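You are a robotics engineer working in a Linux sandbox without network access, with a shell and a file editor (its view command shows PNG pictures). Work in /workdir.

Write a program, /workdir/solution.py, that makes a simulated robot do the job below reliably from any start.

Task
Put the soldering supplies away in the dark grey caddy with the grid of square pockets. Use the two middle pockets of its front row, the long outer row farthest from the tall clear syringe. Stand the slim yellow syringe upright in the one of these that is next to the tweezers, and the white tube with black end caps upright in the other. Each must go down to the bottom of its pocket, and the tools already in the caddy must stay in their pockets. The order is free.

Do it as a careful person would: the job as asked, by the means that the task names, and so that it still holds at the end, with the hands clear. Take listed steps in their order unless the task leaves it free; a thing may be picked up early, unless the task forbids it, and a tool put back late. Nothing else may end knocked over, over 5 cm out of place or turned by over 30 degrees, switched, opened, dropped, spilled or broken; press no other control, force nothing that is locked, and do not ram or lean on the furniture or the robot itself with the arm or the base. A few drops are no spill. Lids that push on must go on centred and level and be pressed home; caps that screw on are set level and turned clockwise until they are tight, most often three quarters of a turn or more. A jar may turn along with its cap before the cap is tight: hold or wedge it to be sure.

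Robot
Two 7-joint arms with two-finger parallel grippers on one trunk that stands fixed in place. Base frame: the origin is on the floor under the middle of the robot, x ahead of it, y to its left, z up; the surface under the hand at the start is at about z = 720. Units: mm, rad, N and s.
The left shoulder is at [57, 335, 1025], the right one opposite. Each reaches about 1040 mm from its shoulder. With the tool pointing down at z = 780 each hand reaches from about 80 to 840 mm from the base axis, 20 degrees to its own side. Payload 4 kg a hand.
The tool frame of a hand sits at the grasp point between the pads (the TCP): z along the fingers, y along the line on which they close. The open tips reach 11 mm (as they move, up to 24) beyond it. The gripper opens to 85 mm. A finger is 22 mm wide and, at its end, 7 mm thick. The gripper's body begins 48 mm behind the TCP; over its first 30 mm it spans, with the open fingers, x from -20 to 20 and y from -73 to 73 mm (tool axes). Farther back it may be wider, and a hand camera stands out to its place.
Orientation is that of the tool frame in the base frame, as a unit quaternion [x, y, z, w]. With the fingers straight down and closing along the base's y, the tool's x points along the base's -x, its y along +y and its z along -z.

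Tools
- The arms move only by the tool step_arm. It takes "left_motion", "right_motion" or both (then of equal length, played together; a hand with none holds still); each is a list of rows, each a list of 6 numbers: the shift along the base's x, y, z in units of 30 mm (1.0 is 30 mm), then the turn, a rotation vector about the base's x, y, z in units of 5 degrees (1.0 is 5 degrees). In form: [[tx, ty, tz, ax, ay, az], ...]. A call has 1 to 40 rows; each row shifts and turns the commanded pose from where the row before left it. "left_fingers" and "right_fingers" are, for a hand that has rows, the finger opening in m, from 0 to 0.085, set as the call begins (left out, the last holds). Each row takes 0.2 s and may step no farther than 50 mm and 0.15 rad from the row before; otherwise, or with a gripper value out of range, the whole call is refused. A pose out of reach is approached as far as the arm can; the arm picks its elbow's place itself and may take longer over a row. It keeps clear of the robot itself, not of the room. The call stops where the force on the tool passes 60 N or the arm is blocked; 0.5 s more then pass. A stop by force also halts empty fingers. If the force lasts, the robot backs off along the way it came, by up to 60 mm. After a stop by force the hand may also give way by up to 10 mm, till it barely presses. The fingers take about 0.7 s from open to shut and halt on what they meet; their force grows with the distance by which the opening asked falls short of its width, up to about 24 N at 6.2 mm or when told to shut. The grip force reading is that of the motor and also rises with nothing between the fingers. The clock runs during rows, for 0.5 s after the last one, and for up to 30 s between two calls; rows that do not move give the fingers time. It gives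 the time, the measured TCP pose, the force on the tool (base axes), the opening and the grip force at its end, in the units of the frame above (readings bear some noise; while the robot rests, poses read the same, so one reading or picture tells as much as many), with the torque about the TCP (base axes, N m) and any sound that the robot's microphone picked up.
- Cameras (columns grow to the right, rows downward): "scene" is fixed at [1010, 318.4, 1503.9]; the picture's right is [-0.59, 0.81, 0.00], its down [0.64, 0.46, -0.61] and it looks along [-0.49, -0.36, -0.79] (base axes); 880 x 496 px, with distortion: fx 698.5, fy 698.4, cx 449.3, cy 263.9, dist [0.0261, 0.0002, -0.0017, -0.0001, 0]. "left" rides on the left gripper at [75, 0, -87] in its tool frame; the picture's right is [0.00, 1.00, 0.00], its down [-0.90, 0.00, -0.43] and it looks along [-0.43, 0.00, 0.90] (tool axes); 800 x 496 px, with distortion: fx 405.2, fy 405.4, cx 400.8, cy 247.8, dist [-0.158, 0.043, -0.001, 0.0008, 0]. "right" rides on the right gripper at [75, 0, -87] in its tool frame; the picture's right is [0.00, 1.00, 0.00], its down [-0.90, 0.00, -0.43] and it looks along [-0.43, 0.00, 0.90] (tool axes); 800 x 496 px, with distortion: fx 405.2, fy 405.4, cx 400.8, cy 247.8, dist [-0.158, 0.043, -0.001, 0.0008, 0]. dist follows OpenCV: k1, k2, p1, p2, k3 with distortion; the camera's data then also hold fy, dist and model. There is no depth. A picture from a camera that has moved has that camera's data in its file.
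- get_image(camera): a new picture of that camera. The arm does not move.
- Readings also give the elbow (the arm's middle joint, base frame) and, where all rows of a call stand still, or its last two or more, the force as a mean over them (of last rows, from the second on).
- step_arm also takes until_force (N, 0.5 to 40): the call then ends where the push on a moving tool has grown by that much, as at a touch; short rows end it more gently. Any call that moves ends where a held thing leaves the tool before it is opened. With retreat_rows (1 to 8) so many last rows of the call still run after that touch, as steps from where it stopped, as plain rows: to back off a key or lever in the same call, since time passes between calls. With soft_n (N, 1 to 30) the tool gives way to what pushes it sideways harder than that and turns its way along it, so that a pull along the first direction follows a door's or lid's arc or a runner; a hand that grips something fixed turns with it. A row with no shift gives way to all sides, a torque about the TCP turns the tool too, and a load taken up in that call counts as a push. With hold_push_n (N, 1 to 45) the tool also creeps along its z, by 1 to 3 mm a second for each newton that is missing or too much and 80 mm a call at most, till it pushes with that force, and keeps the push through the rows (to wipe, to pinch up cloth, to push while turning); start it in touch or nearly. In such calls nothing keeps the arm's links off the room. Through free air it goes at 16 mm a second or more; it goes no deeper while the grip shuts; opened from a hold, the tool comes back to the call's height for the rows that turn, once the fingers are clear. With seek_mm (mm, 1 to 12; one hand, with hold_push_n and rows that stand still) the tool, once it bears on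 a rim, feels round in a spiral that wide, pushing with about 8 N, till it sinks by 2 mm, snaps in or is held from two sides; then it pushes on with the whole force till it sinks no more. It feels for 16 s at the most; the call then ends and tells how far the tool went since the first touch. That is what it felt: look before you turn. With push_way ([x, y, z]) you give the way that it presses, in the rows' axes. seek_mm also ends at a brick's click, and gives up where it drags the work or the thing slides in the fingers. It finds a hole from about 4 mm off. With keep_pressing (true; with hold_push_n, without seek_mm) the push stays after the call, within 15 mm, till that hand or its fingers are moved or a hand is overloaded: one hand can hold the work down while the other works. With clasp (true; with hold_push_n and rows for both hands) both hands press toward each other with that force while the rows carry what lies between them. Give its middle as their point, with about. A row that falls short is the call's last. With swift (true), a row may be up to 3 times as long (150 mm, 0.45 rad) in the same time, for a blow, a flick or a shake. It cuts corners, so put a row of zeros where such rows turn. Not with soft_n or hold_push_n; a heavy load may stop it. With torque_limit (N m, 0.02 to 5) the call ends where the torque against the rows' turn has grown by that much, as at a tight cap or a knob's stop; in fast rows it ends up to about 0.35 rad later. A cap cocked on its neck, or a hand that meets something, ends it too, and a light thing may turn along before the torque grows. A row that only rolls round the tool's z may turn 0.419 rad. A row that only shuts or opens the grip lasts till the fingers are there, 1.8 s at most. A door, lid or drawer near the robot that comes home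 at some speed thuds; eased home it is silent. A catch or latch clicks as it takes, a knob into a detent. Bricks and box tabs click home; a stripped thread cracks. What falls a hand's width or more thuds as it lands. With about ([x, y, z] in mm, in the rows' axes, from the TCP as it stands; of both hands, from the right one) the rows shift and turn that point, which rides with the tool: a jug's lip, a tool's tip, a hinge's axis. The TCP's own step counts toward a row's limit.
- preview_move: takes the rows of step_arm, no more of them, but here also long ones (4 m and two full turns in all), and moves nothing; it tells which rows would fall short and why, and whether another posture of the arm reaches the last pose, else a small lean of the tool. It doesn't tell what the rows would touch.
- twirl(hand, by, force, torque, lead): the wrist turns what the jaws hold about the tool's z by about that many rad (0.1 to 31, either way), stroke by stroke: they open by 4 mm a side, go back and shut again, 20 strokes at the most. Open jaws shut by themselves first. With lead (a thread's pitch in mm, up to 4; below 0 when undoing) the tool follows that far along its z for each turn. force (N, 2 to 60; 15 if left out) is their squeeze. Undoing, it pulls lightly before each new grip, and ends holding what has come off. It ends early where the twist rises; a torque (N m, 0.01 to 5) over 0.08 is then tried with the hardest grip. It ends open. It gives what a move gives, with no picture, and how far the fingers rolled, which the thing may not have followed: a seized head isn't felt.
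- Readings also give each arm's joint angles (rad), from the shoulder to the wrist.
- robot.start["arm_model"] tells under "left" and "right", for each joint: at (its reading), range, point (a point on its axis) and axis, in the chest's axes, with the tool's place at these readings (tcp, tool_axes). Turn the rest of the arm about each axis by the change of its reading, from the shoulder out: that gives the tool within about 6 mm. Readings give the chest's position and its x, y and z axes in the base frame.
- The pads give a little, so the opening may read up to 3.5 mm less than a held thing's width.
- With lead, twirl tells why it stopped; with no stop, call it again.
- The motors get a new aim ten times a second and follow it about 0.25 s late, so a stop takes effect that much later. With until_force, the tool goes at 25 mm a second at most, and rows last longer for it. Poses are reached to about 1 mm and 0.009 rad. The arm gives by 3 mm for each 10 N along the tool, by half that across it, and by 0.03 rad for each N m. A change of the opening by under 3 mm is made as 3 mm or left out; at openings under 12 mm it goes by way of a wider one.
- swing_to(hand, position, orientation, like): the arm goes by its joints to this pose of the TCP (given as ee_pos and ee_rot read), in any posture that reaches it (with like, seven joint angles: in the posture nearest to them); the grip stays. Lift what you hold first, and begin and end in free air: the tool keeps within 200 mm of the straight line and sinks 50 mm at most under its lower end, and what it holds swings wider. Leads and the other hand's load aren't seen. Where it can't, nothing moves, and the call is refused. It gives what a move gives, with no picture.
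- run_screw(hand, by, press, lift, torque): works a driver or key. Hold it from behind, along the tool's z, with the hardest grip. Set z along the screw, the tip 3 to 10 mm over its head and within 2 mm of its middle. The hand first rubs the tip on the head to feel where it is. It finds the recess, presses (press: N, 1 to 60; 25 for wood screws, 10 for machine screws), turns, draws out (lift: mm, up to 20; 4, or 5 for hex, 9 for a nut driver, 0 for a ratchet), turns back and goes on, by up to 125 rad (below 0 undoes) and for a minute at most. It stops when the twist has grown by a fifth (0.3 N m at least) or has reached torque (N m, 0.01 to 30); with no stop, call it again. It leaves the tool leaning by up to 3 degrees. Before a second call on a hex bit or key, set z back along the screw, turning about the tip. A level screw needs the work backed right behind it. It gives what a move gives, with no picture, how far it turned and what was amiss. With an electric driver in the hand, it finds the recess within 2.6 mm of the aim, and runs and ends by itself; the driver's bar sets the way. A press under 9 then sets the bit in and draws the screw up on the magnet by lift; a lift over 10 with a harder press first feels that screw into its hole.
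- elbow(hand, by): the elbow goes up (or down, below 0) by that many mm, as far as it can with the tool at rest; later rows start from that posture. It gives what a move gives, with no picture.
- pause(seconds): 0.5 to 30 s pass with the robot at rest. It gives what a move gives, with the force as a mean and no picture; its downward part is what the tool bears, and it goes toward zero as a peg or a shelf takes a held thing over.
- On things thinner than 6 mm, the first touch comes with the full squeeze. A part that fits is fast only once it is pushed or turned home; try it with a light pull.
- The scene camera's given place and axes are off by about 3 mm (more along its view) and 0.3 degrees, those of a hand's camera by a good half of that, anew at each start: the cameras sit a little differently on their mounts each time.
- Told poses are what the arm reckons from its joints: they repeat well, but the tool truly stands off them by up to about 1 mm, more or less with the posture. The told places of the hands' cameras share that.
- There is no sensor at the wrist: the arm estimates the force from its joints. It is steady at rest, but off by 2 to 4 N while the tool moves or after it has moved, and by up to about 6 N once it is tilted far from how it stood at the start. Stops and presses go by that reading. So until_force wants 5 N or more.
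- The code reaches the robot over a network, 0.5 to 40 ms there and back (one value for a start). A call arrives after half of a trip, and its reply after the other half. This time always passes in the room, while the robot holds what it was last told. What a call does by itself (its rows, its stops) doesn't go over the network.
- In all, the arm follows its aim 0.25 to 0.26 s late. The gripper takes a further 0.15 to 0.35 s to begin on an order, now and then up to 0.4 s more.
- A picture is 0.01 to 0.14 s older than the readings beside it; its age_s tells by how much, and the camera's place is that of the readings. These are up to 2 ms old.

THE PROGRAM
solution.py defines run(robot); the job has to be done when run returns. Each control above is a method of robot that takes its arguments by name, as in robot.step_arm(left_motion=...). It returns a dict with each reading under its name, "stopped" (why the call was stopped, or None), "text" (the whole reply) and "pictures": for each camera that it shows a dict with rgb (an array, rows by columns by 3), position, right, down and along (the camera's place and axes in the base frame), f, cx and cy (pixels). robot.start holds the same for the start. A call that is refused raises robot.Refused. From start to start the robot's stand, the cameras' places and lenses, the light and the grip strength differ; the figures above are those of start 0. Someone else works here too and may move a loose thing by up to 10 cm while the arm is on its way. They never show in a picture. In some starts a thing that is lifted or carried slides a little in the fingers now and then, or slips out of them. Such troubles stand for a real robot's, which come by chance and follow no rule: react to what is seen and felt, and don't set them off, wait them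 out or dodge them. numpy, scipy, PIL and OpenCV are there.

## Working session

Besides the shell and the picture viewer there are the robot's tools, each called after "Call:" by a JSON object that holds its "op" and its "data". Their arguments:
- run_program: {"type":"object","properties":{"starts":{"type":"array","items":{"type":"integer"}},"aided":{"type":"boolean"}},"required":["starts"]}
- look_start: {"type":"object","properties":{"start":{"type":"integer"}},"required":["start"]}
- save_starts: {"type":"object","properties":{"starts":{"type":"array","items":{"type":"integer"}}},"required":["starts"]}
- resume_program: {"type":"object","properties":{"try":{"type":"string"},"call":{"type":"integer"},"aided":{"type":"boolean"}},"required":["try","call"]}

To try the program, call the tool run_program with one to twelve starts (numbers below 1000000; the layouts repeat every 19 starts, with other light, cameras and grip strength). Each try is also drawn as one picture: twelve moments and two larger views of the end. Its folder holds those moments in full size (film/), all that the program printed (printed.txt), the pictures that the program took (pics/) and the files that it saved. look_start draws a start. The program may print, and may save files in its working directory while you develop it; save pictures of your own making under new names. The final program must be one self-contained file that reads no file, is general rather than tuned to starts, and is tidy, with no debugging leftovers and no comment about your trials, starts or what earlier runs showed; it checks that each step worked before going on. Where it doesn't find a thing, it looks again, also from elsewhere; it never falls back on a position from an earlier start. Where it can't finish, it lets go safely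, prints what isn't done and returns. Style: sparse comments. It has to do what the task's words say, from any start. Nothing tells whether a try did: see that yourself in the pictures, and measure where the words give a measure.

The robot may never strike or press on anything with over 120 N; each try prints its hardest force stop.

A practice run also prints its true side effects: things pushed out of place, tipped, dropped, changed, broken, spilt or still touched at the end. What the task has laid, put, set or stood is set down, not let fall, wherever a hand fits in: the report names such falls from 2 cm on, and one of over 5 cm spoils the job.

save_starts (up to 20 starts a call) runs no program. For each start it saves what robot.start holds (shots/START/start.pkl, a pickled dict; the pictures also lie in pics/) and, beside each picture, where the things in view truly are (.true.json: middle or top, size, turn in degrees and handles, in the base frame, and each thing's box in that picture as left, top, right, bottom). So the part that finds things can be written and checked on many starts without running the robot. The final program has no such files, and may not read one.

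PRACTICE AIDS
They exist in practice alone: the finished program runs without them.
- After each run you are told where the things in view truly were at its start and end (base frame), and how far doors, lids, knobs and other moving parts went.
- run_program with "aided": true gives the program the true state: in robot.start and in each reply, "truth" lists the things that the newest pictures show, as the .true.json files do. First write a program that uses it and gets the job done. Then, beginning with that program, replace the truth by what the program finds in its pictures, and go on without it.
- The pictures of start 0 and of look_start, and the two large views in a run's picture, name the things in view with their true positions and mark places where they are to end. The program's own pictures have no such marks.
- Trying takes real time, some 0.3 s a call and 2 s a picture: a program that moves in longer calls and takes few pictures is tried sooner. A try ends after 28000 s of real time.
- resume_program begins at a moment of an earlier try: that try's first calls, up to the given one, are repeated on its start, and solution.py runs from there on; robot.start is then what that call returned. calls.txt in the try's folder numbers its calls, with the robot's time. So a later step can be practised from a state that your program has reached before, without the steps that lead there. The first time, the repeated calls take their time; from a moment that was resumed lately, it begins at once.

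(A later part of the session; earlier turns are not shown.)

```bash
cd /workdir && cat src/a_see.py
```

```text
"""Stands the flux syringe and the solder tube in the two middle front pockets of the caddy.

Lengths are in mm and angles in degrees, in the base frame unless said otherwise.
"""
from dataclasses import dataclass
from functools import lru_cache
from itertools import product

import cv2
import numpy as np
from scipy.spatial.transform import Rotation

UP = np.array([0.0, 0.0, 1.0])
BENCH_Z = 720.0
SEARCH_X = (440.0, 1010.0)
SEARCH_Y = (-480.0, 480.0)
CADDY_LOOKOUTS = ((600, 40, 35), (520, -60, 20), (600, 170, 35), (640, -200, 35))
BENCH_LOOKOUTS = ((650, -20, 0), (700, -220, 8), (650, 150, 10), (560, -200, -10), (560, 120, -10), (660, 320, 0))
CADDY_BOXES = np.array([[(-64, -95, 0), (64, 95, 80)], [(-2, -95, 0), (64, 95, 100)],
                        [(-62, -30, 0), (85, 120, 158)], [(35, -10, 0), (100, 70, 210)]])
REACH = 724.0
WRIST_LENGTH = 310.0
MID_HEADING = -140.0
GRIP_STATION = 106.0
CARRY_HEIGHT = 28.0

STEP, RIDGE, YELLOW, ANY = range(4)


def unit(v):
    return v / np.linalg.norm(v, axis=-1, keepdims=True)


def level(heading):
    return np.array([np.cos(np.radians(heading)), np.sin(np.radians(heading)), 0.0])


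def heading_of(v):
    return float(np.degrees(np.arctan2(v[1], v[0])))


def wrap(angle):
    return (angle + 180.0) % 360.0 - 180.0


def level_axes(heading):
    return np.array([level(heading), level(heading + 90), UP])


def ramp(value, low, high):
    return np.clip((value - low) / (high - low), 0, 1).astype(np.float32)


# ---------------------------------------------------------------- pictures

class View:
    """A picture with its camera; hand is (TCP, tool axes, opening) for a hand camera."""

    def __init__(self, picture, hand=None):
        self.eye = np.array(picture["position"], float)
        self.axes = np.array([picture[k] for k in ("right", "down", "along")], float)
        self.focal = np.array([picture["f"], picture.get("fy", picture["f"])])
        self.centre = np.array([picture["cx"], picture["cy"]])
        self.dist = np.array(picture.get("dist", np.zeros(5)), float)
        rgb = cv2.GaussianBlur(np.asarray(picture["rgb"], np.float32), (0, 0), 0.7)
        sparse = rgb[::4, ::4].reshape(-1, 3)
        low, high = np.percentile(sparse.sum(1), [70, 95])
        light = sparse[(sparse.sum(1) >= low) & (sparse.sum(1) <= high)]
        white = np.maximum(np.median(light, axis=0), 1)
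        self.rgb = np.minimum(rgb / white, 255 / white.max())
        self.grey = self.rgb.mean(2)
        red, green, blue = self.rgb.transpose(2, 0, 1)
        yellow = (np.minimum(red, green) - blue - np.abs(red - green) / 2) / (self.rgb.max(2) + 0.1)
        dark = ramp(self.grey, 0.6, 0.42)
        self.maps = {"yellow": ramp(yellow, 0.08, 0.18), "plain": ramp(yellow, 0.2, 0.08),
                     "grey": self.grey, "dark": dark, "light": 1 - dark,
                     "black": ramp(self.grey, 0.5, 0.25), "white": ramp(self.grey, 0.5, 0.85)}
        self.free = np.ones(self.grey.shape, np.float32)
        if hand is not None:
            tcp, axes, opening = hand
            pad = opening / 2
            parts = ([(11, pad, pad + 10, 24), (12, pad, pad + 22, -22)],
                     [(12, pad + 2, pad + 22, -20), (20, 0.55 * pad, pad + 30, -56)],
                     [(5, pad + 8, pad + 38, -12), (8, pad + 8, pad + 65, -56)])
            for side in (-1, 1):
                for part in parts:
                    corners = [(sign * x, side * y, z) for x, *ys, z in part for y in ys for sign in (-1, 1)]
                    self.hide(tcp + np.array(corners) @ axes.T)

    def project(self, points):
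        local = (np.asarray(points) - self.eye) @ self.axes.T
        depth = np.maximum(local[..., 2], 1.0)
        x, y = np.clip(local[..., 0] / depth, -3, 3), np.clip(local[..., 1] / depth, -3, 3)
        k1, k2, p1, p2, k3 = self.dist
        r2 = np.minimum(x * x + y * y, 3.0)
        gain = 1 + r2 * (k1 + r2 * (k2 + r2 * k3))
        bent = [x * gain + 2 * p1 * x * y + p2 * (r2 + 2 * x * x), y * gain + p1 * (r2 + 2 * y * y) + 2 * p2 * x * y]
        return np.stack(bent, -1) * self.focal + self.centre

    def hide(self, points):
        cv2.fillConvexPoly(self.free, cv2.convexHull(self.project(points).astype(np.int32)), 0)

    def shows(self, points):
        return sample(self.free, self.project(points)[None])[0] > 0.99

    def read(self, name, points):
        return sample(self.maps[name], self.project(points)[None])[0]


def sample(image, pixels):
    return cv2.remap(image, pixels.astype(np.float32), None, cv2.INTER_LINEAR)


def search_bench(view, probes, headings, cell, count):
    """Best (x, y, heading) on the bench for groups of probes (map name, least value, points at one height)."""
    xs, ys = np.arange(*SEARCH_X, cell), np.arange(*SEARCH_Y, cell)
    pad = int(max(np.linalg.norm(points[:, :2], axis=1).max() for *_, points in probes) / cell) + 2
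    grid = np.stack(np.meshgrid(xs[0] + cell * np.arange(-pad, len(xs) + pad),
                                ys[0] + cell * np.arange(-pad, len(ys) + pad), BENCH_Z, indexing="ij"), -1)[:, :, 0]
    layers = []
    for name, _, points in probes:
        pixels = view.project(grid + points[0, 2] * UP)
        free = sample(view.free, pixels)
        layers.append(sample(view.maps[name], pixels) * free + 0.3 * (1 - free))
    scores = np.ones((len(headings), len(xs), len(ys)), np.float32)
    for score, heading in zip(scores, headings):
        for layer, (_, least, points) in zip(layers, probes):
            shifts = np.rint(points @ level_axes(heading) / cell).astype(int) + pad
            mean = sum(layer[i:i + len(xs), j:j + len(ys)] for i, j, _ in shifts) / len(shifts)
            score *= least + (1 - least) * mean
    found = []
    for _ in range(count):
        k, i, j = np.unravel_index(scores.argmax(), scores.shape)
        if scores[k, i, j] < 0.1:
            break
        reach = int(14 / cell)
        around = np.ix_(np.abs(wrap(headings - headings[k])) < 16,
                        np.abs(np.arange(len(xs)) - i) <= reach, np.abs(np.arange(len(ys)) - j) <= reach)
        weight = np.maximum(scores[around] - 0.9 * scores[k, i, j], 0)
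        turn, x, y = ((weight * values[index]).sum() / weight.sum()
                      for values, index in zip((wrap(headings - headings[k]), xs, ys), around))
        found.append(np.array([x, y, headings[k] + turn]))
        scores[around] = 0
    return found


def edge(kind, points, along, across):
    """Rows of a contour: place, direction, the way to the brighter (or yellower) side, kind."""
    points = np.atleast_2d(points)
    return np.hstack([points, np.broadcast_to(along, points.shape), np.broadcast_to(across, points.shape),
                      np.full((len(points), 1), kind)])


def match_edges(view, contour, span):
    """For each contour point: the best edge pixel within span of it, the normal, and how clear the edge is."""
    points, along, across, kind = contour[:, :3], contour[:, 3:6], contour[:, 6:9], contour[:, 9].astype(int)
    pixels = view.project(points)
    tangent = unit(view.project(points + along) - pixels + 1e-9)
    normal = tangent[:, ::-1] * [1, -1]
    normal *= np.where(((view.project(points + across) - pixels) * normal).sum(1) < 0, -1, 1)[:, None]
    offsets = np.arange(-span - 5, span + 6)
    lines = pixels[:, None] + offsets[:, None] * normal[:, None]
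    rgb = sum(sample(view.rgb, lines + k * tangent[:, None]) for k in (-2, -1, 0, 1, 2)) / 5
    grey = rgb.mean(2)
    slope = np.gradient(rgb, axis=1)
    ridge = grey - (np.roll(grey, 3, 1) + np.roll(grey, -3, 1)) / 2
    ridge = cv2.blur(ridge, (3, 1)) * (grey > np.maximum(np.roll(grey, 4, 1), np.roll(grey, -4, 1)) - 0.01)
    answers = np.stack([slope.mean(2), ridge / 2, slope @ [0.5, 0.5, -1], np.sqrt((slope ** 2).mean(2))])
    rows = np.arange(len(points))
    answer = answers[kind, rows]
    peak = (answer >= np.roll(answer, 1, 1)) & (answer > np.roll(answer, -1, 1)) & (np.abs(offsets) <= span)
    clear = ramp(answer / (grey + 0.2), 0.012, 0.04) * peak
    best = (clear * np.sqrt(np.abs(answer)) * np.exp(-0.7 * (offsets / span) ** 2)).argmax(1).clip(1, len(offsets) - 2)
    before, at, after = (answer[rows, best + k] for k in (-1, 0, 1))
    shift = offsets[best] + np.clip((after - before) / (2 * (2 * at - before - after) + 1e-9), -0.5, 0.5)
    return pixels + shift[:, None] * normal, normal, clear[rows, best] * view.shows(points)


def fit_contour(view, contour_at, guess, spread, spans, first_step=0):
    """Fits the parameters of contour_at to the picture; also gives the shares of it that match and that show."""
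    guess, spread = np.array(guess, float), np.array(spread, float)
    values = guess + first_step
    for span in spans:
        target, normal, clear = match_edges(view, contour_at(values), span)

        def miss(trial):
            return ((view.project(contour_at(trial)[:, :3]) - target) * normal).sum(1)

        error = miss(values)
        slopes = np.column_stack([(miss(values + step) - error) / 0.05 for step in 0.05 * np.eye(len(values))])
        change = np.zeros(len(values))
        for scale in np.geomspace(span, span / 5, 5):
            weighted = slopes.T * clear / (1 + ((error + slopes @ change) / scale) ** 2) ** 2
            change = -np.linalg.solve(weighted @ slopes + np.diag(spread ** -2),
                                      weighted @ error + (values - guess) / spread ** 2)
        values += change
    shown = view.shows(contour_at(values)[:, :3])
    matched = (clear * (np.abs(miss(values)) < 1.6))[shown].sum() / max(shown.sum(), 1)
    return values, matched, shown.mean()


def best_fit(fits, least_matched, least_shown):
    found, matched, shown = max((fit for fit in fits if fit[2] > 0.4), key=lambda fit: fit[1], default=(None, 0, 0))
    return found if matched >= least_matched and shown >= least_shown else None


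# ---------------------------------------------------------------- the caddy

@dataclass
class Caddy:
    """Own axes: from the front row to the back, to the left, up; the origin is under its middle."""
    origin: np.ndarray
    heading: float

    PITCH = 31.1
    HALF_DEPTH = 63.5
    HALF_WIDTH = 94.2
    RIMS = (73.0, 79.0, 89.0, 99.0)
    FLOOR = 4.0

    def to_base(self, local):
        return self.origin + np.asarray(local, float) @ level_axes(self.heading)

    def to_local(self, points):
        return (points - self.origin) @ level_axes(self.heading).T

    def mouth(self, row, column):
        return self.to_base([(row - 1.5) * self.PITCH, (column - 2.5) * self.PITCH, self.RIMS[row]])

    def local_contour(self, eye):
        back, left, up = np.eye(3)
        eye = self.to_local(eye)
        parts = []
        for wall in range(5):
            points = [((wall - 2) * self.PITCH, (column - 2.5) * self.PITCH + d, self.RIMS[min(wall, 3)])
                      for column in range(6) for d in (-7, 7)]
            parts.append(edge(RIDGE, points, left, back))
        for row, rim in enumerate(self.RIMS):
            points = [((row - 1.5) * self.PITCH + d, wall * self.PITCH, rim) for wall in range(-2, 3) for d in (-6, 4)]
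            parts.append(edge(RIDGE, points, back, left))
        if eye[0] < -self.HALF_DEPTH:
            parts.append(edge(STEP, [(-self.HALF_DEPTH, y, 0) for y in np.linspace(-88, 88, 20)], left, -back))
        for side in (-1, 1):
            y = side * self.HALF_WIDTH
            facing = side * eye[1] > self.HALF_WIDTH
            points = [((row - 1.5) * self.PITCH + d, y, 0 if facing else self.RIMS[row])
                      for row in range(3) for d in (-9, -2, 5)]
            parts.append(edge(STEP, points, back, side * left))
            if facing != (eye[0] < -self.HALF_DEPTH):
                points = [(-self.HALF_DEPTH, y, z) for z in np.linspace(8, self.RIMS[0] - 6, 9)]
                parts.append(edge(STEP, points, up, side * left - back))
        return np.vstack(parts)

    def refit(self, view, spans=(10, 6, 4, 3)):
        local = self.local_contour(view.eye)

        def contour_at(values):
            turned = (local[:, :9].reshape(-1, 3) @ level_axes(values[3])).reshape(-1, 9)
            turned[:, :3] += values[:3]
            return np.hstack([turned, local[:, 9:]])

        values, matched, shown = fit_contour(view, contour_at, [*self.origin, self.heading], [10, 10, 3, 5], spans)
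        return Caddy(values[:3], values[3]), matched, shown

    def fits_around(self, view):
        """The grid also fits one pocket off, so those fits have to compete."""
        return [Caddy(self.to_base([0, shift * self.PITCH, 0]), self.heading).refit(view) for shift in (0, -1, 1)]


def tweezer_side(view, caddy):
    """+1 if the tweezers fill the caddy's left pockets, -1 if its right ones, None if the picture doesn't tell."""
    patch = np.array([(x, y, 0) for x in range(-7, 8, 2) for y in range(-10, 11)]) @ level_axes(caddy.heading)
    shine = tweezer_side.info = {}
    for side, columns in ((-1, (0, 1)), (1, (4, 5))):
        points = np.vstack([caddy.mouth(row, column) + patch for row in range(3) for column in columns])
        shown = view.shows(points)
        if shown.mean() < 0.4:
            return None
        shine[side] = view.read("grey", points[shown]).std()
    side = max(shine, key=shine.get)
    return side if shine[side] > 1.8 * shine[-side] else None


def find_caddy(view, last_seen=None):
    """The caddy's pose from a search of the whole picture, or None."""
    depth, width = Caddy.HALF_DEPTH, Caddy.HALF_WIDTH
    across = np.linspace(8 - width, width - 8, 7)
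    probes = [("dark", 0.0, np.array([(x, y, 0) for x in (8 - depth, 0) for y in across])),
              ("dark", 0.0, np.array([(x, y, Caddy.RIMS[0]) for x in (8 - depth, -15, 25) for y in across])),
              ("light", 0.1, np.array([(-depth - 10, y, 0) for y in across]))]
    for side in (-1, 1):
        for z in (0, Caddy.RIMS[0]):
            probes.append(("light", 0.75, np.array([(x, side * (width + 10), z) for x in (-58, -45, -32)])))
    fits = []
    for x, y, heading in search_bench(view, probes, np.arange(-60.0, 61, 6), 5.0, 6):
        fits += Caddy(np.array([x, y, BENCH_Z]), heading).refit(view, (16, 10))[0].fits_around(view)
    if last_seen is not None:
        fits += last_seen.fits_around(view)
    find_caddy.info = sorted({round(f[1], 2) for f in fits if f[2] > .4})[::-1][:4]
    return best_fit(fits, 0.65, 0.5)


# ---------------------------------------------------------------- the two rods

@dataclass
class Pose:
    """Where a rod is: the middle of the end that it is to stand on, and the way to its other end."""
    foot: np.ndarray
    axis: np.ndarray

    def at(self, distance):
        return self.foot + np.multiply.outer(distance, self.axis)

    def hull(self, length, radius):
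        aside = unit(np.cross(self.axis, UP if abs(self.axis[2]) < 0.7 else [1.0, 0, 0]))
        around = [aside, -aside, np.cross(self.axis, aside), -np.cross(self.axis, aside)]
        return np.vstack([self.at(np.linspace(0, length, 12)) + radius * out for out in around])

    def facing(self, eye):
        toward = eye - self.at((eye - self.foot) @ self.axis)
        return unit(toward), unit(np.cross(self.axis, toward)), np.linalg.norm(toward)


@dataclass
class Flanks:
    """Both outlines of a rod between two (station, radius) pairs. Stations are counted from the foot."""
    kind: int
    start: tuple
    end: tuple
    count: int
    inward: int = 1

    def contour(self, pose, eye):
        toward, aside, distance = pose.facing(eye)
        stations, radii = np.linspace(self.start, self.end, self.count).T
        lean = radii.mean() / max(distance, 30)
        parts = []
        for side in (-1, 1):
            out = side * aside * np.sqrt(1 - lean ** 2) + toward * lean
            points = pose.at(stations) + radii[:, None] * out
            parts.append(edge(self.kind, points, unit(points[-1] - points[0]), -self.inward * out))
        return np.vstack(parts)


@dataclass
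class Ring:
    """An edge that runs round a rod. Of an end whose face is seen, the far arc is the outline."""
    kind: int
    station: float
    radius: float
    upward: int
    count: int = 7
    is_end: bool = False

    def contour(self, pose, eye):
        toward, aside, _ = pose.facing(eye)
        if self.is_end and (eye - pose.at(self.station)) @ pose.axis * self.upward > 0:
            toward = -toward
        angles = np.linspace(-0.75, 0.75, self.count)[:, None]
        points = pose.at(self.station) + self.radius * (np.cos(angles) * toward + np.sin(angles) * aside)
        return edge(self.kind, points, np.cos(angles) * aside - np.sin(angles) * toward, self.upward * pose.axis)


@dataclass(eq=False)
class Rod:
    """from_divider is where it is to stand: so far from the front row's middle wall toward the tweezers."""
    name: str
    length: float
    radius: float
    middle: float
    from_divider: float
    probes: list
    lying: list
    held: list
    standing: list


def strip(stations, offsets, height):
    return np.array([(station, offset, height) for station in stations for offset in offsets], float)


SYRINGE_NECK = [Flanks(YELLOW, (111.8, 5.4), (114.8, 4.0), 3), Ring(YELLOW, 117, 2.9, -1, 5)]
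SYRINGE_ENDS = [Ring(YELLOW, 2.5, 6.5, 1), Ring(ANY, 134, 1.4, -1, 3)]
SYRINGE = Rod(
    "yellow syringe", length=152.0, radius=7.0, middle=59.0, from_divider=18.0,
    probes=[("yellow", 0.0, strip(range(-52, 0, 12), [-3, 3], 7)),
            ("yellow", 0.0, strip(range(4, 53, 12), [-3, 3], 7)),
            ("plain", 0.0, strip([-40, 0, 40], [-18, 18], 7)),
            ("plain", 0.0, strip([-70, 70], [0], 7))],
    lying=[Flanks(YELLOW, (7, 6.5), (102, 6.5), 10), *SYRINGE_NECK, *SYRINGE_ENDS],
    held=[Flanks(YELLOW, (7, 6.5), (72, 6.5), 10), *SYRINGE_NECK, *SYRINGE_ENDS],
    standing=[Flanks(YELLOW, (72, 6.5), (105, 6.5), 6), *SYRINGE_NECK])

# The tube's foot is the cap farther from the label. The wire leaves by the other and would keep it off the floor.
TUBE_TOP = [Ring(STEP, 122.8, 10.8, 1, is_end=True), Flanks(STEP, (118, 10.8), (121, 10.8), 2, -1)]
TUBE_COLLAR = [Ring(ANY, 105.1, 10.8, -1), Ring(STEP, 116.2, 10.8, -1)]
TUBE = Rod(
    "white tube", length=123.0, radius=11.0, middle=61.5, from_divider=-15.6,
    probes=[("black", 0.0, strip([-59, -57], [-4, 4], 21)),
            ("black", 0.0, strip([57, 59], [-4, 4], 21)),
            ("white", 0.0, strip(range(-30, 31, 10), [0], 21)),
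            ("light", 0.2, strip([-58], [-22, 22], 11)),
            ("light", 0.2, strip([58], [-22, 22], 11)),
            ("light", 0.4, strip([-82, 82], [0], 11))],
    lying=[Flanks(STEP, (29, 10.8), (100, 10.8), 10), Ring(STEP, 23.6, 10.8, 1), Ring(STEP, 105.1, 10.8, -1),
           Ring(STEP, 0, 10.8, -1, is_end=True), Flanks(STEP, (2, 10.8), (5, 10.8), 2, -1), *TUBE_TOP],
    held=[Flanks(ANY, (29, 10.8), (72, 10.8), 8), Ring(STEP, 9.55, 8.3, 1, 9), Ring(STEP, 23.6, 10.8, 1, 11),
          *TUBE_COLLAR, *TUBE_TOP],
    standing=[Flanks(STEP, (72, 10.8), (102, 10.8), 7), *TUBE_COLLAR])
RODS = (SYRINGE, TUBE)


def outline(features, pose, view):
    return np.vstack([feature.contour(pose, view.eye) for feature in features])


def fit_lying(view, rod, middle, heading):
    def pose_at(values):
        axis = unit(level(values[3]) + np.radians(values[4]) * UP)
        return Pose(values[:3] - rod.middle * axis, axis)

    guess = np.array([*middle[:2], BENCH_Z + rod.radius, heading, 0])
    span = int(np.clip(2200 / np.linalg.norm(view.eye - guess[:3]), 6, 16))
    values, matched, shown = fit_contour(view, lambda trial: outline(rod.lying, pose_at(trial), view),
                                         guess, [8, 8, 1.0, 8, 0.7], (span, 5, 3))
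    return pose_at(values), matched, shown


def looks_like(view, rod, pose):
    middle = pose.at(rod.middle) - rod.radius * UP
    axes = level_axes(heading_of(pose.axis))
    return all(view.read(name, middle + points @ axes).mean() > 0.2 for name, least, points in rod.probes if not least)


def find_lying(view, rod, expected=None):
    """The pose of a rod that lies on the bench, or None."""
    if expected is not None:
        fits = [fit_lying(view, rod, expected.at(rod.middle), heading_of(expected.axis) + flip) for flip in (0, 180)]
        find_lying.fits = fits
        pose = best_fit(fits, 0.88, 0.6)
        if pose is not None:
            return pose
    fits = [fit_lying(view, rod, np.array([x, y, 0]) + shift * level(heading), heading + flip)
            for x, y, heading in search_bench(view, rod.probes, np.arange(0.0, 180, 4), 2.5, 4)
            for flip in (0, 180) for shift in (0, -5, 5)]
    find_lying.fits = fits
    return best_fit([fit for fit in fits if looks_like(view, rod, fit[0])], 0.7, 0.85)


def find_held(view, rod, expected, station, closing):
    """The pose of the rod in the fingers, which may have slid or swung about the line on which they close."""
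    normal = np.cross(closing, expected.axis)

    def pose_at(values):
        slide, swing, aside, out, skew = values
        axis = unit(expected.axis + np.tan(np.radians(swing)) * normal + np.radians(skew) * closing)
        return Pose(expected.at(station) + aside * closing + out * normal - (station + slide) * axis, axis)

    def contour_at(values):
        return outline(rod.held, pose_at(values), view)

    def likeliest(trials, count):
        return sorted(trials, key=lambda trial: -match_edges(view, contour_at(trial), 2)[2].sum())[:count]

    def fit(trial, play, spans):
        return fit_contour(view, contour_at, np.zeros(5), [10, 10, 3, play, 1], spans, trial)

    values, matched, _ = fit(0, 0.5, (6, 4, 3))
    first = matched
    if matched < 0.94:
        _, _, aside, _, skew = values
        swings = sorted(np.arange(-36, 37, 1.5), key=abs)
        fits = [fit(0, 2, (12, 6, 3))]
        for slide, *_ in likeliest([(slide, 0, aside, 0, skew) for slide in range(-25, 21)], 6):
            trials = likeliest([(slide, swing, aside, 0, skew) for swing in swings], 3)
            fits += [fit(trial, 2, (6, 4, 3)) for trial in trials]
        other, matched_there, _ = max(fits, key=lambda found: found[1])
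        if matched_there > matched + 0.06:
            values, matched = other, matched_there
    find_held.info = (values.round(1), round(first, 2), round(matched, 2))
    return pose_at(values) if matched > 0.65 else None


def find_standing(view, rod, floor):
    """The pose of a rod that stands in the front pocket whose floor is given, or None."""
    def pose_at(values):
        axis = unit(UP + np.radians([*values[3:], 0]))
        return Pose(floor + values[:3] + 100 * (UP - axis), axis)

    play = Caddy.PITCH / 2 - rod.radius
    fits = [fit_contour(view, lambda trial: outline(rod.standing, pose_at(trial), view),
                        np.zeros(5), [play, play, 3, 5, 5], (10, 5, 3), [x, y, 0, x / 2, y / 2])
            for x, y in product((0, -1.5 * play, 1.5 * play), repeat=2)]
    find_standing.info = max(fits, key=lambda f: f[1])
    values = best_fit(fits, 0.8, 0.7)
    return None if values is None else pose_at(values)
```

```bash
cd /workdir && cat src/b_act.py && cat src/z_dev.py && cat dev/build.sh
```

```text
# ---------------------------------------------------------------- the arms

class Setback(Exception):
    """A step didn't work; the rod has to be looked for afresh."""


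@dataclass
class Stance:
    """A tool pose. The fingers close level and lean from straight down toward the heading by pitch."""
    tcp: np.ndarray
    heading: float
    pitch: float

    def __post_init__(self):
        self.tcp = np.array(self.tcp, float)
        ahead, aside, _ = level_axes(self.heading)
        sin, cos = np.sin(np.radians(self.pitch)), np.cos(np.radians(self.pitch))
        self.axes = np.column_stack([-cos * ahead - sin * UP, aside, sin * ahead - cos * UP])
        self.wrist = self.tcp - WRIST_LENGTH * self.axes[:, 2]

    def shifted(self, shift):
        return Stance(self.tcp + shift, self.heading, self.pitch)

    def at_least(self, z):
        return self.shifted(max(z - self.tcp[2], 0) * UP)

    def steps_to(self, goal, step):
        turn = np.hypot(goal.heading - self.heading, goal.pitch - self.pitch)
        count = int(max(np.linalg.norm(goal.tcp - self.tcp) / step, turn / 6.5)) + 1
        blend = np.linspace([*self.tcp, self.heading, self.pitch], [*goal.tcp, goal.heading, goal.pitch], count + 1)
        return [Stance(values[:3], *values[3:]) for values in blend[1:]]

    def to_tool(self, pose):
        return Pose((pose.foot - self.tcp) @ self.axes, pose.axis @ self.axes)

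    def to_base(self, pose):
        return Pose(self.tcp + self.axes @ pose.foot, self.axes @ pose.axis)


@lru_cache(maxsize=None)
def hand_hull(opening):
    """Points on the fingers, their links, the gripper's body, the camera and the wrist, in tool axes."""
    pad = opening / 2
    boxes = [(-11, 11, pad + 8, 10, 24), (-11, 11, pad + 17, -12, 10), (-13, 13, pad + 36, -48, -12),
             (-20, 20, max(pad + 32, 62), -78, -48), (-45, 45, 45, -260, -78), (55, 100, 25, -115, -68)]
    return np.array([point for x0, x1, y, z0, z1 in boxes for point in product(
        *(np.linspace(low, high, int((high - low) / 22) + 2) for low, high in ((x0, x1), (-y, y), (z0, z1))))])


class Arm:
    def __init__(self, robot, side):
        self.robot, self.side = robot, side
        self.sign = 1 if side == "left" else -1
        self.shoulder = np.array(robot.start["chest position"]) + [57, 335 * self.sign, 0]
        self.parking = Stance([480, 380 * self.sign, 1000], 0, 0)
        self.note(robot.start, [self.parking])

    def note(self, reply, path):
        axes = Rotation.from_quat(reply[f"{self.side}_ee_rot"]).as_matrix()
        near = max(path, key=lambda stance: np.trace(stance.axes.T @ axes)).heading
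        heading = near + wrap(heading_of(axes[:, 1]) - 90 - near)
        self.stance = Stance(reply[f"{self.side}_ee_pos"], heading, np.degrees(np.arctan2(-axes[2, 0], -axes[2, 2])))
        self.stance.axes = axes
        self.opening = reply[f"{self.side}_gripper_width"]

    def overreach(self, stance):
        return np.linalg.norm(stance.wrist - self.shoulder) - REACH

    def reaches(self, *stances):
        return all(self.overreach(stance) <= 0 and abs(stance.wrist[1]) < 460 for stance in stances)

    def path(self, goals, step=30):
        """Short steps through the goals, drawn in toward the shoulder where they would be out of reach."""
        path = [self.stance]
        for goal in goals:
            path += path[-1].steps_to(goal, step)
        inward = [unit((self.shoulder - stance.wrist) * [1, 1, 0]) for stance in path]
        return path[:1] + [stance.shifted(max(self.overreach(stance), 0) * way)
                           for stance, way in zip(path[1:], inward[1:])]

    @staticmethod
    def rows(path):
        return [[*map(float, (b.tcp - a.tcp) / 30),
                 *map(float, Rotation.from_matrix(b.axes @ a.axes.T).as_rotvec(degrees=True) / 5)]
                for a, b in zip(path, path[1:])]

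    def move(self, *goals, opening=None, until_force=None):
        """Returns whether a touch ended the move."""
        path = self.path(goals, 3 if until_force else 30)
        options = {"until_force": until_force} if until_force else {}
        if opening is not None:
            options[f"{self.side}_fingers"] = opening / 1000
        for first in range(0, len(path) - 1, 39):
            part = path[first:first + 40]
            rows = self.rows(part) + [[0.0] * 6]
            reply = self.robot.step_arm(**{f"{self.side}_motion": rows}, **options)
            self.note(reply, part)
            if until_force and "as much as was asked" in (reply["stopped"] or ""):
                return True
            if reply["stopped"]:
                raise Setback(reply["stopped"])
            if np.linalg.norm(self.stance.tcp - part[-1].tcp) > (12 if until_force else 5) \
                    or any("out of reach" in key for key in reply):
                raise Setback(f"the {self.side} hand fell short")
        return False

    def set_fingers(self, opening):
        reply = self.robot.step_arm(**{f"{self.side}_motion": [[0.0] * 6] * 2, f"{self.side}_fingers": opening / 1000})
        self.note(reply, [self.stance])

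    def feel_down(self, target, early):
        """Comes down on the stance where a touch is expected; returns how far above it the hand was stopped."""
        for _ in range(4):
            before = self.stance.tcp[2]
            self.move(target.at_least(before - 2), target.shifted(-14 * UP), until_force=6)
            short = self.stance.tcp[2] - target.tcp[2]
            if short < early or before - self.stance.tcp[2] < 8:
                break
            self.move(self.stance.shifted(4 * UP))
        return short

    def look(self):
        picture = self.robot.get_image(camera=self.side)["pictures"][self.side]
        return View(picture, (self.stance.tcp, self.stance.axes, self.opening))


# ---------------------------------------------------------------- the job

@dataclass
class Grasp:
    """How to take a rod; with a place, it is only to be laid there, where it can be taken better."""
    arm: Arm
    stance: Stance
    station: float
    opening: float
    place: Stance = None

    def overhead(self):
        return self.stance.shifted(110 * (UP if self.stance.pitch < 0 else -self.stance.axes[:, 2]))


def bench_stance(pose, station, flip, pitch):
    """Over a station of a lying rod, with the fingertips just off the bench."""
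    height = 2 + 22 * np.cos(np.radians(pitch)) + 11 * abs(np.sin(np.radians(pitch)))
    heading = wrap(heading_of(pose.axis) + flip - MID_HEADING) + MID_HEADING
    return Stance([*pose.at(station)[:2], BENCH_Z + height], heading, pitch)


class Job:
    def __init__(self, robot):
        self.robot = robot
        self.arms = [Arm(robot, "right"), Arm(robot, "left")]
        self.caddy = None
        self.tweezers = None
        self.bench_view = None
        self.failures = {arm: 0 for arm in self.arms}

    # ---- getting about

    def clearance(self, stance, hull):
        """Least distance from points that ride on the tool to the caddy and what stands in it."""
        if self.caddy is None:
            return np.inf
        points = self.caddy.to_local(stance.tcp + hull @ stance.axes.T) * [1, self.tweezers, 1]
        gaps = np.maximum(CADDY_BOXES[:, None, 0] - points, points - CADDY_BOXES[:, None, 1])
        return np.linalg.norm(np.maximum(gaps, 0), axis=2).min()

    def travel(self, arm, goal, opening=None, load=None):
        """Goes to the goal straight, or else as little higher up as keeps clear of the caddy."""
        hull = hand_hull(round(max(arm.opening, opening or 0)))
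        hull = hull if load is None else np.vstack([hull, load])
        margin = max(min(20, self.clearance(arm.stance, hull), self.clearance(goal, hull)) - 2, 1)
        for z in np.arange(BENCH_Z, BENCH_Z + 360, 30):
            via = [stance.at_least(z) for stance in (arm.stance, goal) if stance.tcp[2] < z]
            if all(self.clearance(stance, hull) >= margin for stance in arm.path([*via, goal], 20)[1:-1]):
                break
        arm.move(*via, goal, opening=opening)

    def use(self, arm):
        for other in self.arms:
            if other is not arm and np.linalg.norm(other.stance.tcp - other.parking.tcp) > 10:
                self.travel(other, other.parking)
        self.arm = arm

    def look_from(self, x, y, pitch, opening=20):
        self.use(self.arms[1] if y > 200 else self.arms[0])
        self.travel(self.arm, Stance([x, y, BENCH_Z + 235], 0, pitch), opening=opening)
        return self.arm.look()

    # ---- finding things

    def survey(self):
        for lookout in CADDY_LOOKOUTS:
            view = self.look_from(*lookout, opening=85)
            caddy = find_caddy(view, self.caddy)
            side = caddy and (self.tweezers or tweezer_side(view, caddy))
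            if side:
                self.caddy, self.tweezers = caddy, side
                return
        raise Setback("the caddy was not found")

    def locate(self, rod):
        self.bench_view = self.look_from(*BENCH_LOOKOUTS[0])
        pose = find_lying(self.bench_view, rod)
        pose = pose or find_lying(View(self.robot.get_image(camera="scene")["pictures"]["scene"]), rod)
        for lookout in BENCH_LOOKOUTS[1:]:
            pose = pose or find_lying(self.look_from(*lookout), rod)
        if pose is None:
            raise Setback("it was not found")
        return pose

    def mouth(self, rod):
        return self.caddy.mouth(0, 2.5 + self.tweezers * rod.from_divider / Caddy.PITCH)

    def floor(self, rod):
        return self.mouth(rod) - (Caddy.RIMS[0] - Caddy.FLOOR) * UP

    def in_place(self):
        """The rods that are seen standing on the floors of their pockets."""
        self.travel(self.arm, Stance(self.caddy.to_base([-165, 0, 190]), self.caddy.heading, 45), opening=85)
        view = self.arm.look()
        self.caddy = find_caddy(view, self.caddy) or self.caddy
        poses = {rod: find_standing(view, rod, self.floor(rod)) for rod in RODS}
        return [rod for rod, pose in poses.items()
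                if pose and np.all(np.abs(pose.at(70) - self.mouth(rod)) < [18, 14, 7])]

    # ---- planning

    def pocket_heading(self, arm, rod):
        """The heading nearest to square on from which the arm reaches the rod's pocket, or None."""
        for turn in (0, 5, 10, 15, 20):
            heading = self.caddy.heading - arm.sign * turn
            low = Stance(self.mouth(rod) - 8 * level(heading) + 20 * UP, heading, 43)
            if arm.reaches(low, low.shifted(110 * UP)):
                return heading
        return None

    def fitting_opening(self, rod, stance):
        for play in (22, 12):
            opening = 2 * rod.radius + play
            if all(self.clearance(stance.shifted(z * UP), hand_hull(opening)) > 4 for z in (0, 50, 100)):
                return opening
        return None

    def standing_grasps(self, rod, pose):
        """Grasps, with their costs, from which a quarter turn of the hand brings the rod upright."""
        for arm, pitch in product(self.arms, (-45, -35)):
            stance = bench_stance(pose, GRIP_STATION, 0, pitch)
            heading = self.pocket_heading(arm, rod)
            if heading is not None and arm.reaches(stance, stance.shifted(-14 * UP)):
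                opening = self.fitting_opening(rod, stance)
                if opening:
                    cost = (abs(stance.heading) / 90 + abs(heading - self.caddy.heading) / 8 + (pitch + 45) / 20
                            + (arm is not self.arms[0]) + 2 * self.failures[arm])
                    yield cost, Grasp(arm, stance, GRIP_STATION, opening)

    def is_bare(self, spot, rod, pose):
        """Whether the bench around a spot is empty, but for the rod itself."""
        points = spot.foot + strip(range(-25, int(rod.length) + 26, 5), range(-40, 41, 5), 0) @ level_axes(
            heading_of(spot.axis))
        nearest = pose.at(np.clip((points - pose.foot) @ pose.axis, 0, rod.length))
        points = points[np.linalg.norm(points - nearest, axis=1) > 30]
        bare = self.bench_view.read("light", points) * self.bench_view.read("plain", points)
        return (bare > 0.3).mean() > 0.985

    def shifting_grasps(self, rod, pose):
        """Grasps, with their costs, that lay the rod in front of the caddy where a standing grasp gets it."""
        spots = []
        for x, y, heading in product((-150, -175), range(-180, 181, 60), (-100, -140, 140, 100)):
            axis = level(self.caddy.heading + heading)
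            spot = Pose(self.caddy.to_base([x, y, rod.radius]) - rod.middle * axis, axis)
            costs = [cost for cost, grasp in self.standing_grasps(rod, spot) if grasp.arm.overreach(grasp.stance) < -15]
            if costs:
                spots.append((min(costs) + 10 * (not self.is_bare(spot, rod, pose)), spot))
        for arm, flip, pitch, station in product(self.arms, (0, 180), (-30, -15, 0, 15, 30), (rod.middle, 28, 95)):
            stance = bench_stance(pose, station, flip, pitch)
            opening = arm.reaches(stance, stance.shifted(35 * UP)) and self.fitting_opening(rod, stance)
            for cost, spot in spots if opening else ():
                place = bench_stance(spot, station, flip, pitch)
                if arm.reaches(place, place.shifted(35 * UP)):
                    cost += (abs(pitch) / 30 + abs(station - rod.middle) / 25 + abs(stance.heading) / 200
                             + abs(place.heading - stance.heading) / 90 + np.linalg.norm(place.tcp - stance.tcp) / 150
                             + (arm is not self.arms[0]) + 2 * self.failures[arm] - opening / 20)
                    yield cost, Grasp(arm, stance, station, opening, place)

    def plan(self, rod, pose):
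        for grasps in (self.standing_grasps, self.shifting_grasps):
            for _, grasp in sorted(grasps(rod, pose), key=lambda option: option[0]):
                if grasp.place is None or self.fitting_opening(rod, grasp.place):
                    return grasp
        raise Setback("no hand can get at it")

    # ---- handling

    def close_in(self, rod, pose):
        """Brings the open fingers just over the rod, following it if it has been moved."""
        for _ in range(6):
            grasp = self.plan(rod, pose)
            self.use(grasp.arm)
            for stance in (grasp.overhead(), grasp.stance.shifted(35 * UP)):
                self.travel(self.arm, stance, opening=grasp.opening)
                view = self.arm.look()
                seen = find_lying(view, rod, pose)
                if seen is None or np.linalg.norm(seen.at(grasp.station) - pose.at(grasp.station)) > 10 \
                        or seen.axis @ pose.axis < 0.995:
                    break
            else:
                turn = wrap(heading_of(seen.axis) - heading_of(pose.axis))
                grasp.stance = Stance([*seen.at(grasp.station)[:2], grasp.stance.tcp[2]],
                                      grasp.stance.heading + turn, grasp.stance.pitch)
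                return grasp, seen
            self.arm.move(self.arm.stance.at_least(BENCH_Z + 130))
            pose = seen or self.locate(rod)
        raise Setback("it doesn't stay where it was seen")

    def pick(self, rod, grasp):
        if abs(self.arm.feel_down(grasp.stance.shifted(-2 * UP), 7)) > 7:
            raise Setback("the fingers didn't come down on the bench")
        self.arm.move(self.arm.stance.shifted(2.3 * UP))
        self.arm.set_fingers(0)
        self.check_grip(rod)

    def holds(self, rod):
        return abs(self.arm.opening - 2 * rod.radius) < 4

    def check_grip(self, rod):
        if not self.holds(rod):
            raise Setback("it is not in the fingers")

    def lay(self, rod, hold, place):
        self.travel(self.arm, place.shifted(CARRY_HEIGHT * UP), load=hold.hull(rod.length, rod.radius))
        self.check_grip(rod)
        self.arm.feel_down(place, 6)
        self.let_go(rod)

    def let_go(self, rod):
        self.arm.set_fingers(2 * rod.radius + 12)
        self.arm.move(self.arm.stance.at_least(BENCH_Z + 130))

    def upright(self, rod, hold, foot):
        """The stance that has the held rod upright with its foot at the given place."""
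        heading = self.pocket_heading(self.arm, rod)
        pitch = np.degrees(np.arctan2(-hold.axis[0], -hold.axis[2]))
        if heading is None:
            raise Setback("its pocket is out of reach")
        if not 22 < pitch < 75 or -hold.foot @ hold.axis < 90:
            raise Setback("it has slid too far in the fingers")
        stance = Stance(foot, heading, pitch)
        return stance.shifted(-stance.axes @ hold.foot)

    def insert(self, rod, hold):
        """Lines the rod up over its pocket, both seen in the same picture, and lowers it to the floor."""
        arm, nudge, over = self.arm, 0.0, False
        for _ in range(12):
            ahead = level(self.caddy.heading)
            goal = self.upright(rod, hold, self.mouth(rod) + 14 * UP + (nudge if over else -85) * ahead)
            if over:
                arm.move(goal)
            else:
                self.travel(arm, goal, load=hold.hull(rod.length, rod.radius))
            self.check_grip(rod)
            view = arm.look()
            held = find_held(view, rod, arm.stance.to_base(hold), -hold.foot @ hold.axis - 9, arm.stance.axes[:, 1])
            if held is None:
                raise Setback("it can't be made out in the fingers")
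            hold = self.hold = arm.stance.to_tool(held)
            view.hide(held.hull(rod.length, rod.radius + 2))
            caddy = find_caddy(view, self.caddy)
            if caddy is None:
                raise Setback("the caddy is out of sight")
            moved = np.linalg.norm(caddy.origin - self.caddy.origin) > 15
            self.caddy = caddy
            miss = held.foot - self.mouth(rod) - nudge * ahead
            if over and np.linalg.norm(miss[:2]) < 4 and held.axis[2] > np.cos(np.radians(3)):
                left = arm.feel_down(self.upright(rod, hold, self.floor(rod) + nudge * ahead), 12)
                self.check_grip(rod)
                if left < 12:
                    arm.set_fingers(arm.opening + 7)
                    return self.back_out()
                # The pocket's back wall is the higher one, so the height of the stop tells which wall was met.
                nudge += -2 if left + Caddy.FLOOR > sum(Caddy.RIMS[:2]) / 2 else 2
                nudge = nudge if abs(nudge) < 5 else 0.0
                arm.move(arm.stance.at_least(goal.tcp[2]))
            over = not moved
        raise Setback("it doesn't go into its pocket")

    def back_out(self):
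        self.arm.move(self.arm.stance.shifted(25 * UP - 80 * level(self.arm.stance.heading)))

    def put_away(self, rod):
        pose = self.locate(rod)
        for _ in range(4):
            grasp, pose = self.close_in(rod, pose)
            self.pick(rod, grasp)
            self.taken_at = self.arm.stance
            if grasp.place is None:
                pose = find_held(self.arm.look(), rod, pose, grasp.station - 9, self.taken_at.axes[:, 1])
                if pose is None:
                    raise Setback("it can't be made out in the fingers")
            self.hold = self.taken_at.to_tool(pose)
            self.arm.move(self.taken_at.shifted(CARRY_HEIGHT * UP))
            if grasp.place is None:
                return self.insert(rod, self.hold)
            self.lay(rod, self.hold, grasp.place)
            pose = grasp.place.to_base(self.hold)
        raise Setback("it can't be laid where a hand can take it")

    def recover(self, rod):
        """Leaves the hand empty and in free air; a rod that it still holds goes back to where it lay."""
        if self.holds(rod) and self.arm.stance.tcp[2] > self.taken_at.tcp[2] + 5:
            self.lay(rod, self.hold, self.taken_at)
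        else:
            self.let_go(rod)

    def work(self):
        self.survey()
        done = []
        for attempt in range(8):
            rod = next((rod for rod in RODS if rod not in done), None)
            if rod is None:
                break
            try:
                self.put_away(rod)
            except (Setback, self.robot.Refused) as setback:
                print(f"{rod.name}: {setback}")
                self.recover(rod)
                self.survey()
            done = self.in_place()
        print("done:", [rod.name for rod in done])


def run(robot):
    Job(robot).work()


# ======================= DEV WRAPPER
import pickle as _pk, traceback as _tb, io as _io, contextlib as _cl
_NAMES = {'flux syringe': 'S', 'solder wire tube': 'T', 'tweezer caddy': 'C', 'glass alcohol dispenser': 'G'}
class _Spy:
    def __init__(s, robot):
        s.r = robot; s.start = robot.start; s.Refused = robot.Refused; s.log = []; s.last = robot.start; s.T = {}
        s.tr(robot.start)
    def tr(s, x):
        out = ''
        for t in x.get('truth', []):
            n = _NAMES.get(t['name'])
            if n:
                v = [int(a) for a in t['centre'] + [t['yaw'], t['tilt']]]
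                if s.T.get(n) != v: out += ' %s%s' % (n, v)
                s.T[n] = v
        return out
    def step_arm(s, **k):
        x = s.r.step_arm(**k); s.last = x
        side = 'left' if 'left_motion' in k else 'right'
        A = Rotation.from_quat(x[side + '_ee_rot']).as_matrix()
        print('%.1f %s n%d %s h%.0f p%.0f w%.1f f%s %s%s' % (x['time'], side[0], len(k[side + '_motion']), x[side + '_ee_pos'], wrap(heading_of(A[:, 1]) - 90),
              np.degrees(np.arctan2(-A[2, 0], -A[2, 2])), x[side + '_gripper_width'], [round(f) for f in x[side + '_contact_force']], ('TOUCH' if 'was asked' in (x['stopped'] or '') else (x['stopped'] or '')[:90]), s.tr(x)),
              [a for a in x if a not in s.start and a not in ('stopped', 'text') and 'allow' not in a and 'mean' not in a and 'stopped' not in a] or '')
        return x
    def get_image(s, camera):
        x = s.r.get_image(camera=camera)
        print('   pic', len(s.log), camera, s.tr(x))
        s.log.append(('', camera, x['pictures'][camera], {k: v for k, v in s.last.items() if k != 'pictures'}, x.get('truth', [])))
        return x
    def __getattr__(s, n): return getattr(s.r, n)
def _show(name, info):
    f = globals()[name]
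    def g(*a, **k):
        r = f(*a, **k); print('     ', name, info(g, r)); return r
    globals()[name] = g
_p = lambda r: r and (r.foot.round(1).tolist(), round(heading_of(r.axis), 1), round(float(np.degrees(np.arccos(r.axis[2]))), 1))
_show('find_lying', lambda g, r: (_p(r), sorted({(round(float(f[1]), 2), round(float(f[2]), 2)) for f in g.fits})[::-1][:3]))
_show('find_held', lambda g, r: (_p(r), str(g.info).replace('array', '').replace('np.float64', '')))
_show('find_standing', lambda g, r: (_p(r), g.info[0].round(1).tolist(), round(float(g.info[1]), 2)))
_show('find_caddy', lambda g, r: (r and (r.origin.round(1).tolist(), round(float(r.heading), 1)), [float(a) for a in g.info]))
_show('tweezer_side', lambda g, r: (r, g.info))
_run = run
def run(robot):
    spy = _Spy(robot); buf = _io.StringIO()
    with _cl.redirect_stdout(buf):
        try:
            if 'prepare' in globals(): prepare(spy); spy.start = {**spy.start, **spy.last}
            _run(spy)
        except Exception: print('CRASH', _tb.format_exc())
    open('trace.txt', 'w').write(buf.getvalue())
    _pk.dump(spy.log, open('log.pkl', 'wb'))
    print('\n'.join(l[:110] for l in buf.getvalue().splitlines() if l[:1].isalpha()))
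cd /workdir; cat src/a_see.py src/b_act.py > src/sol.py; cat src/sol.py $1 src/z_dev.py > solution.py; python3 -c "import solution"
```

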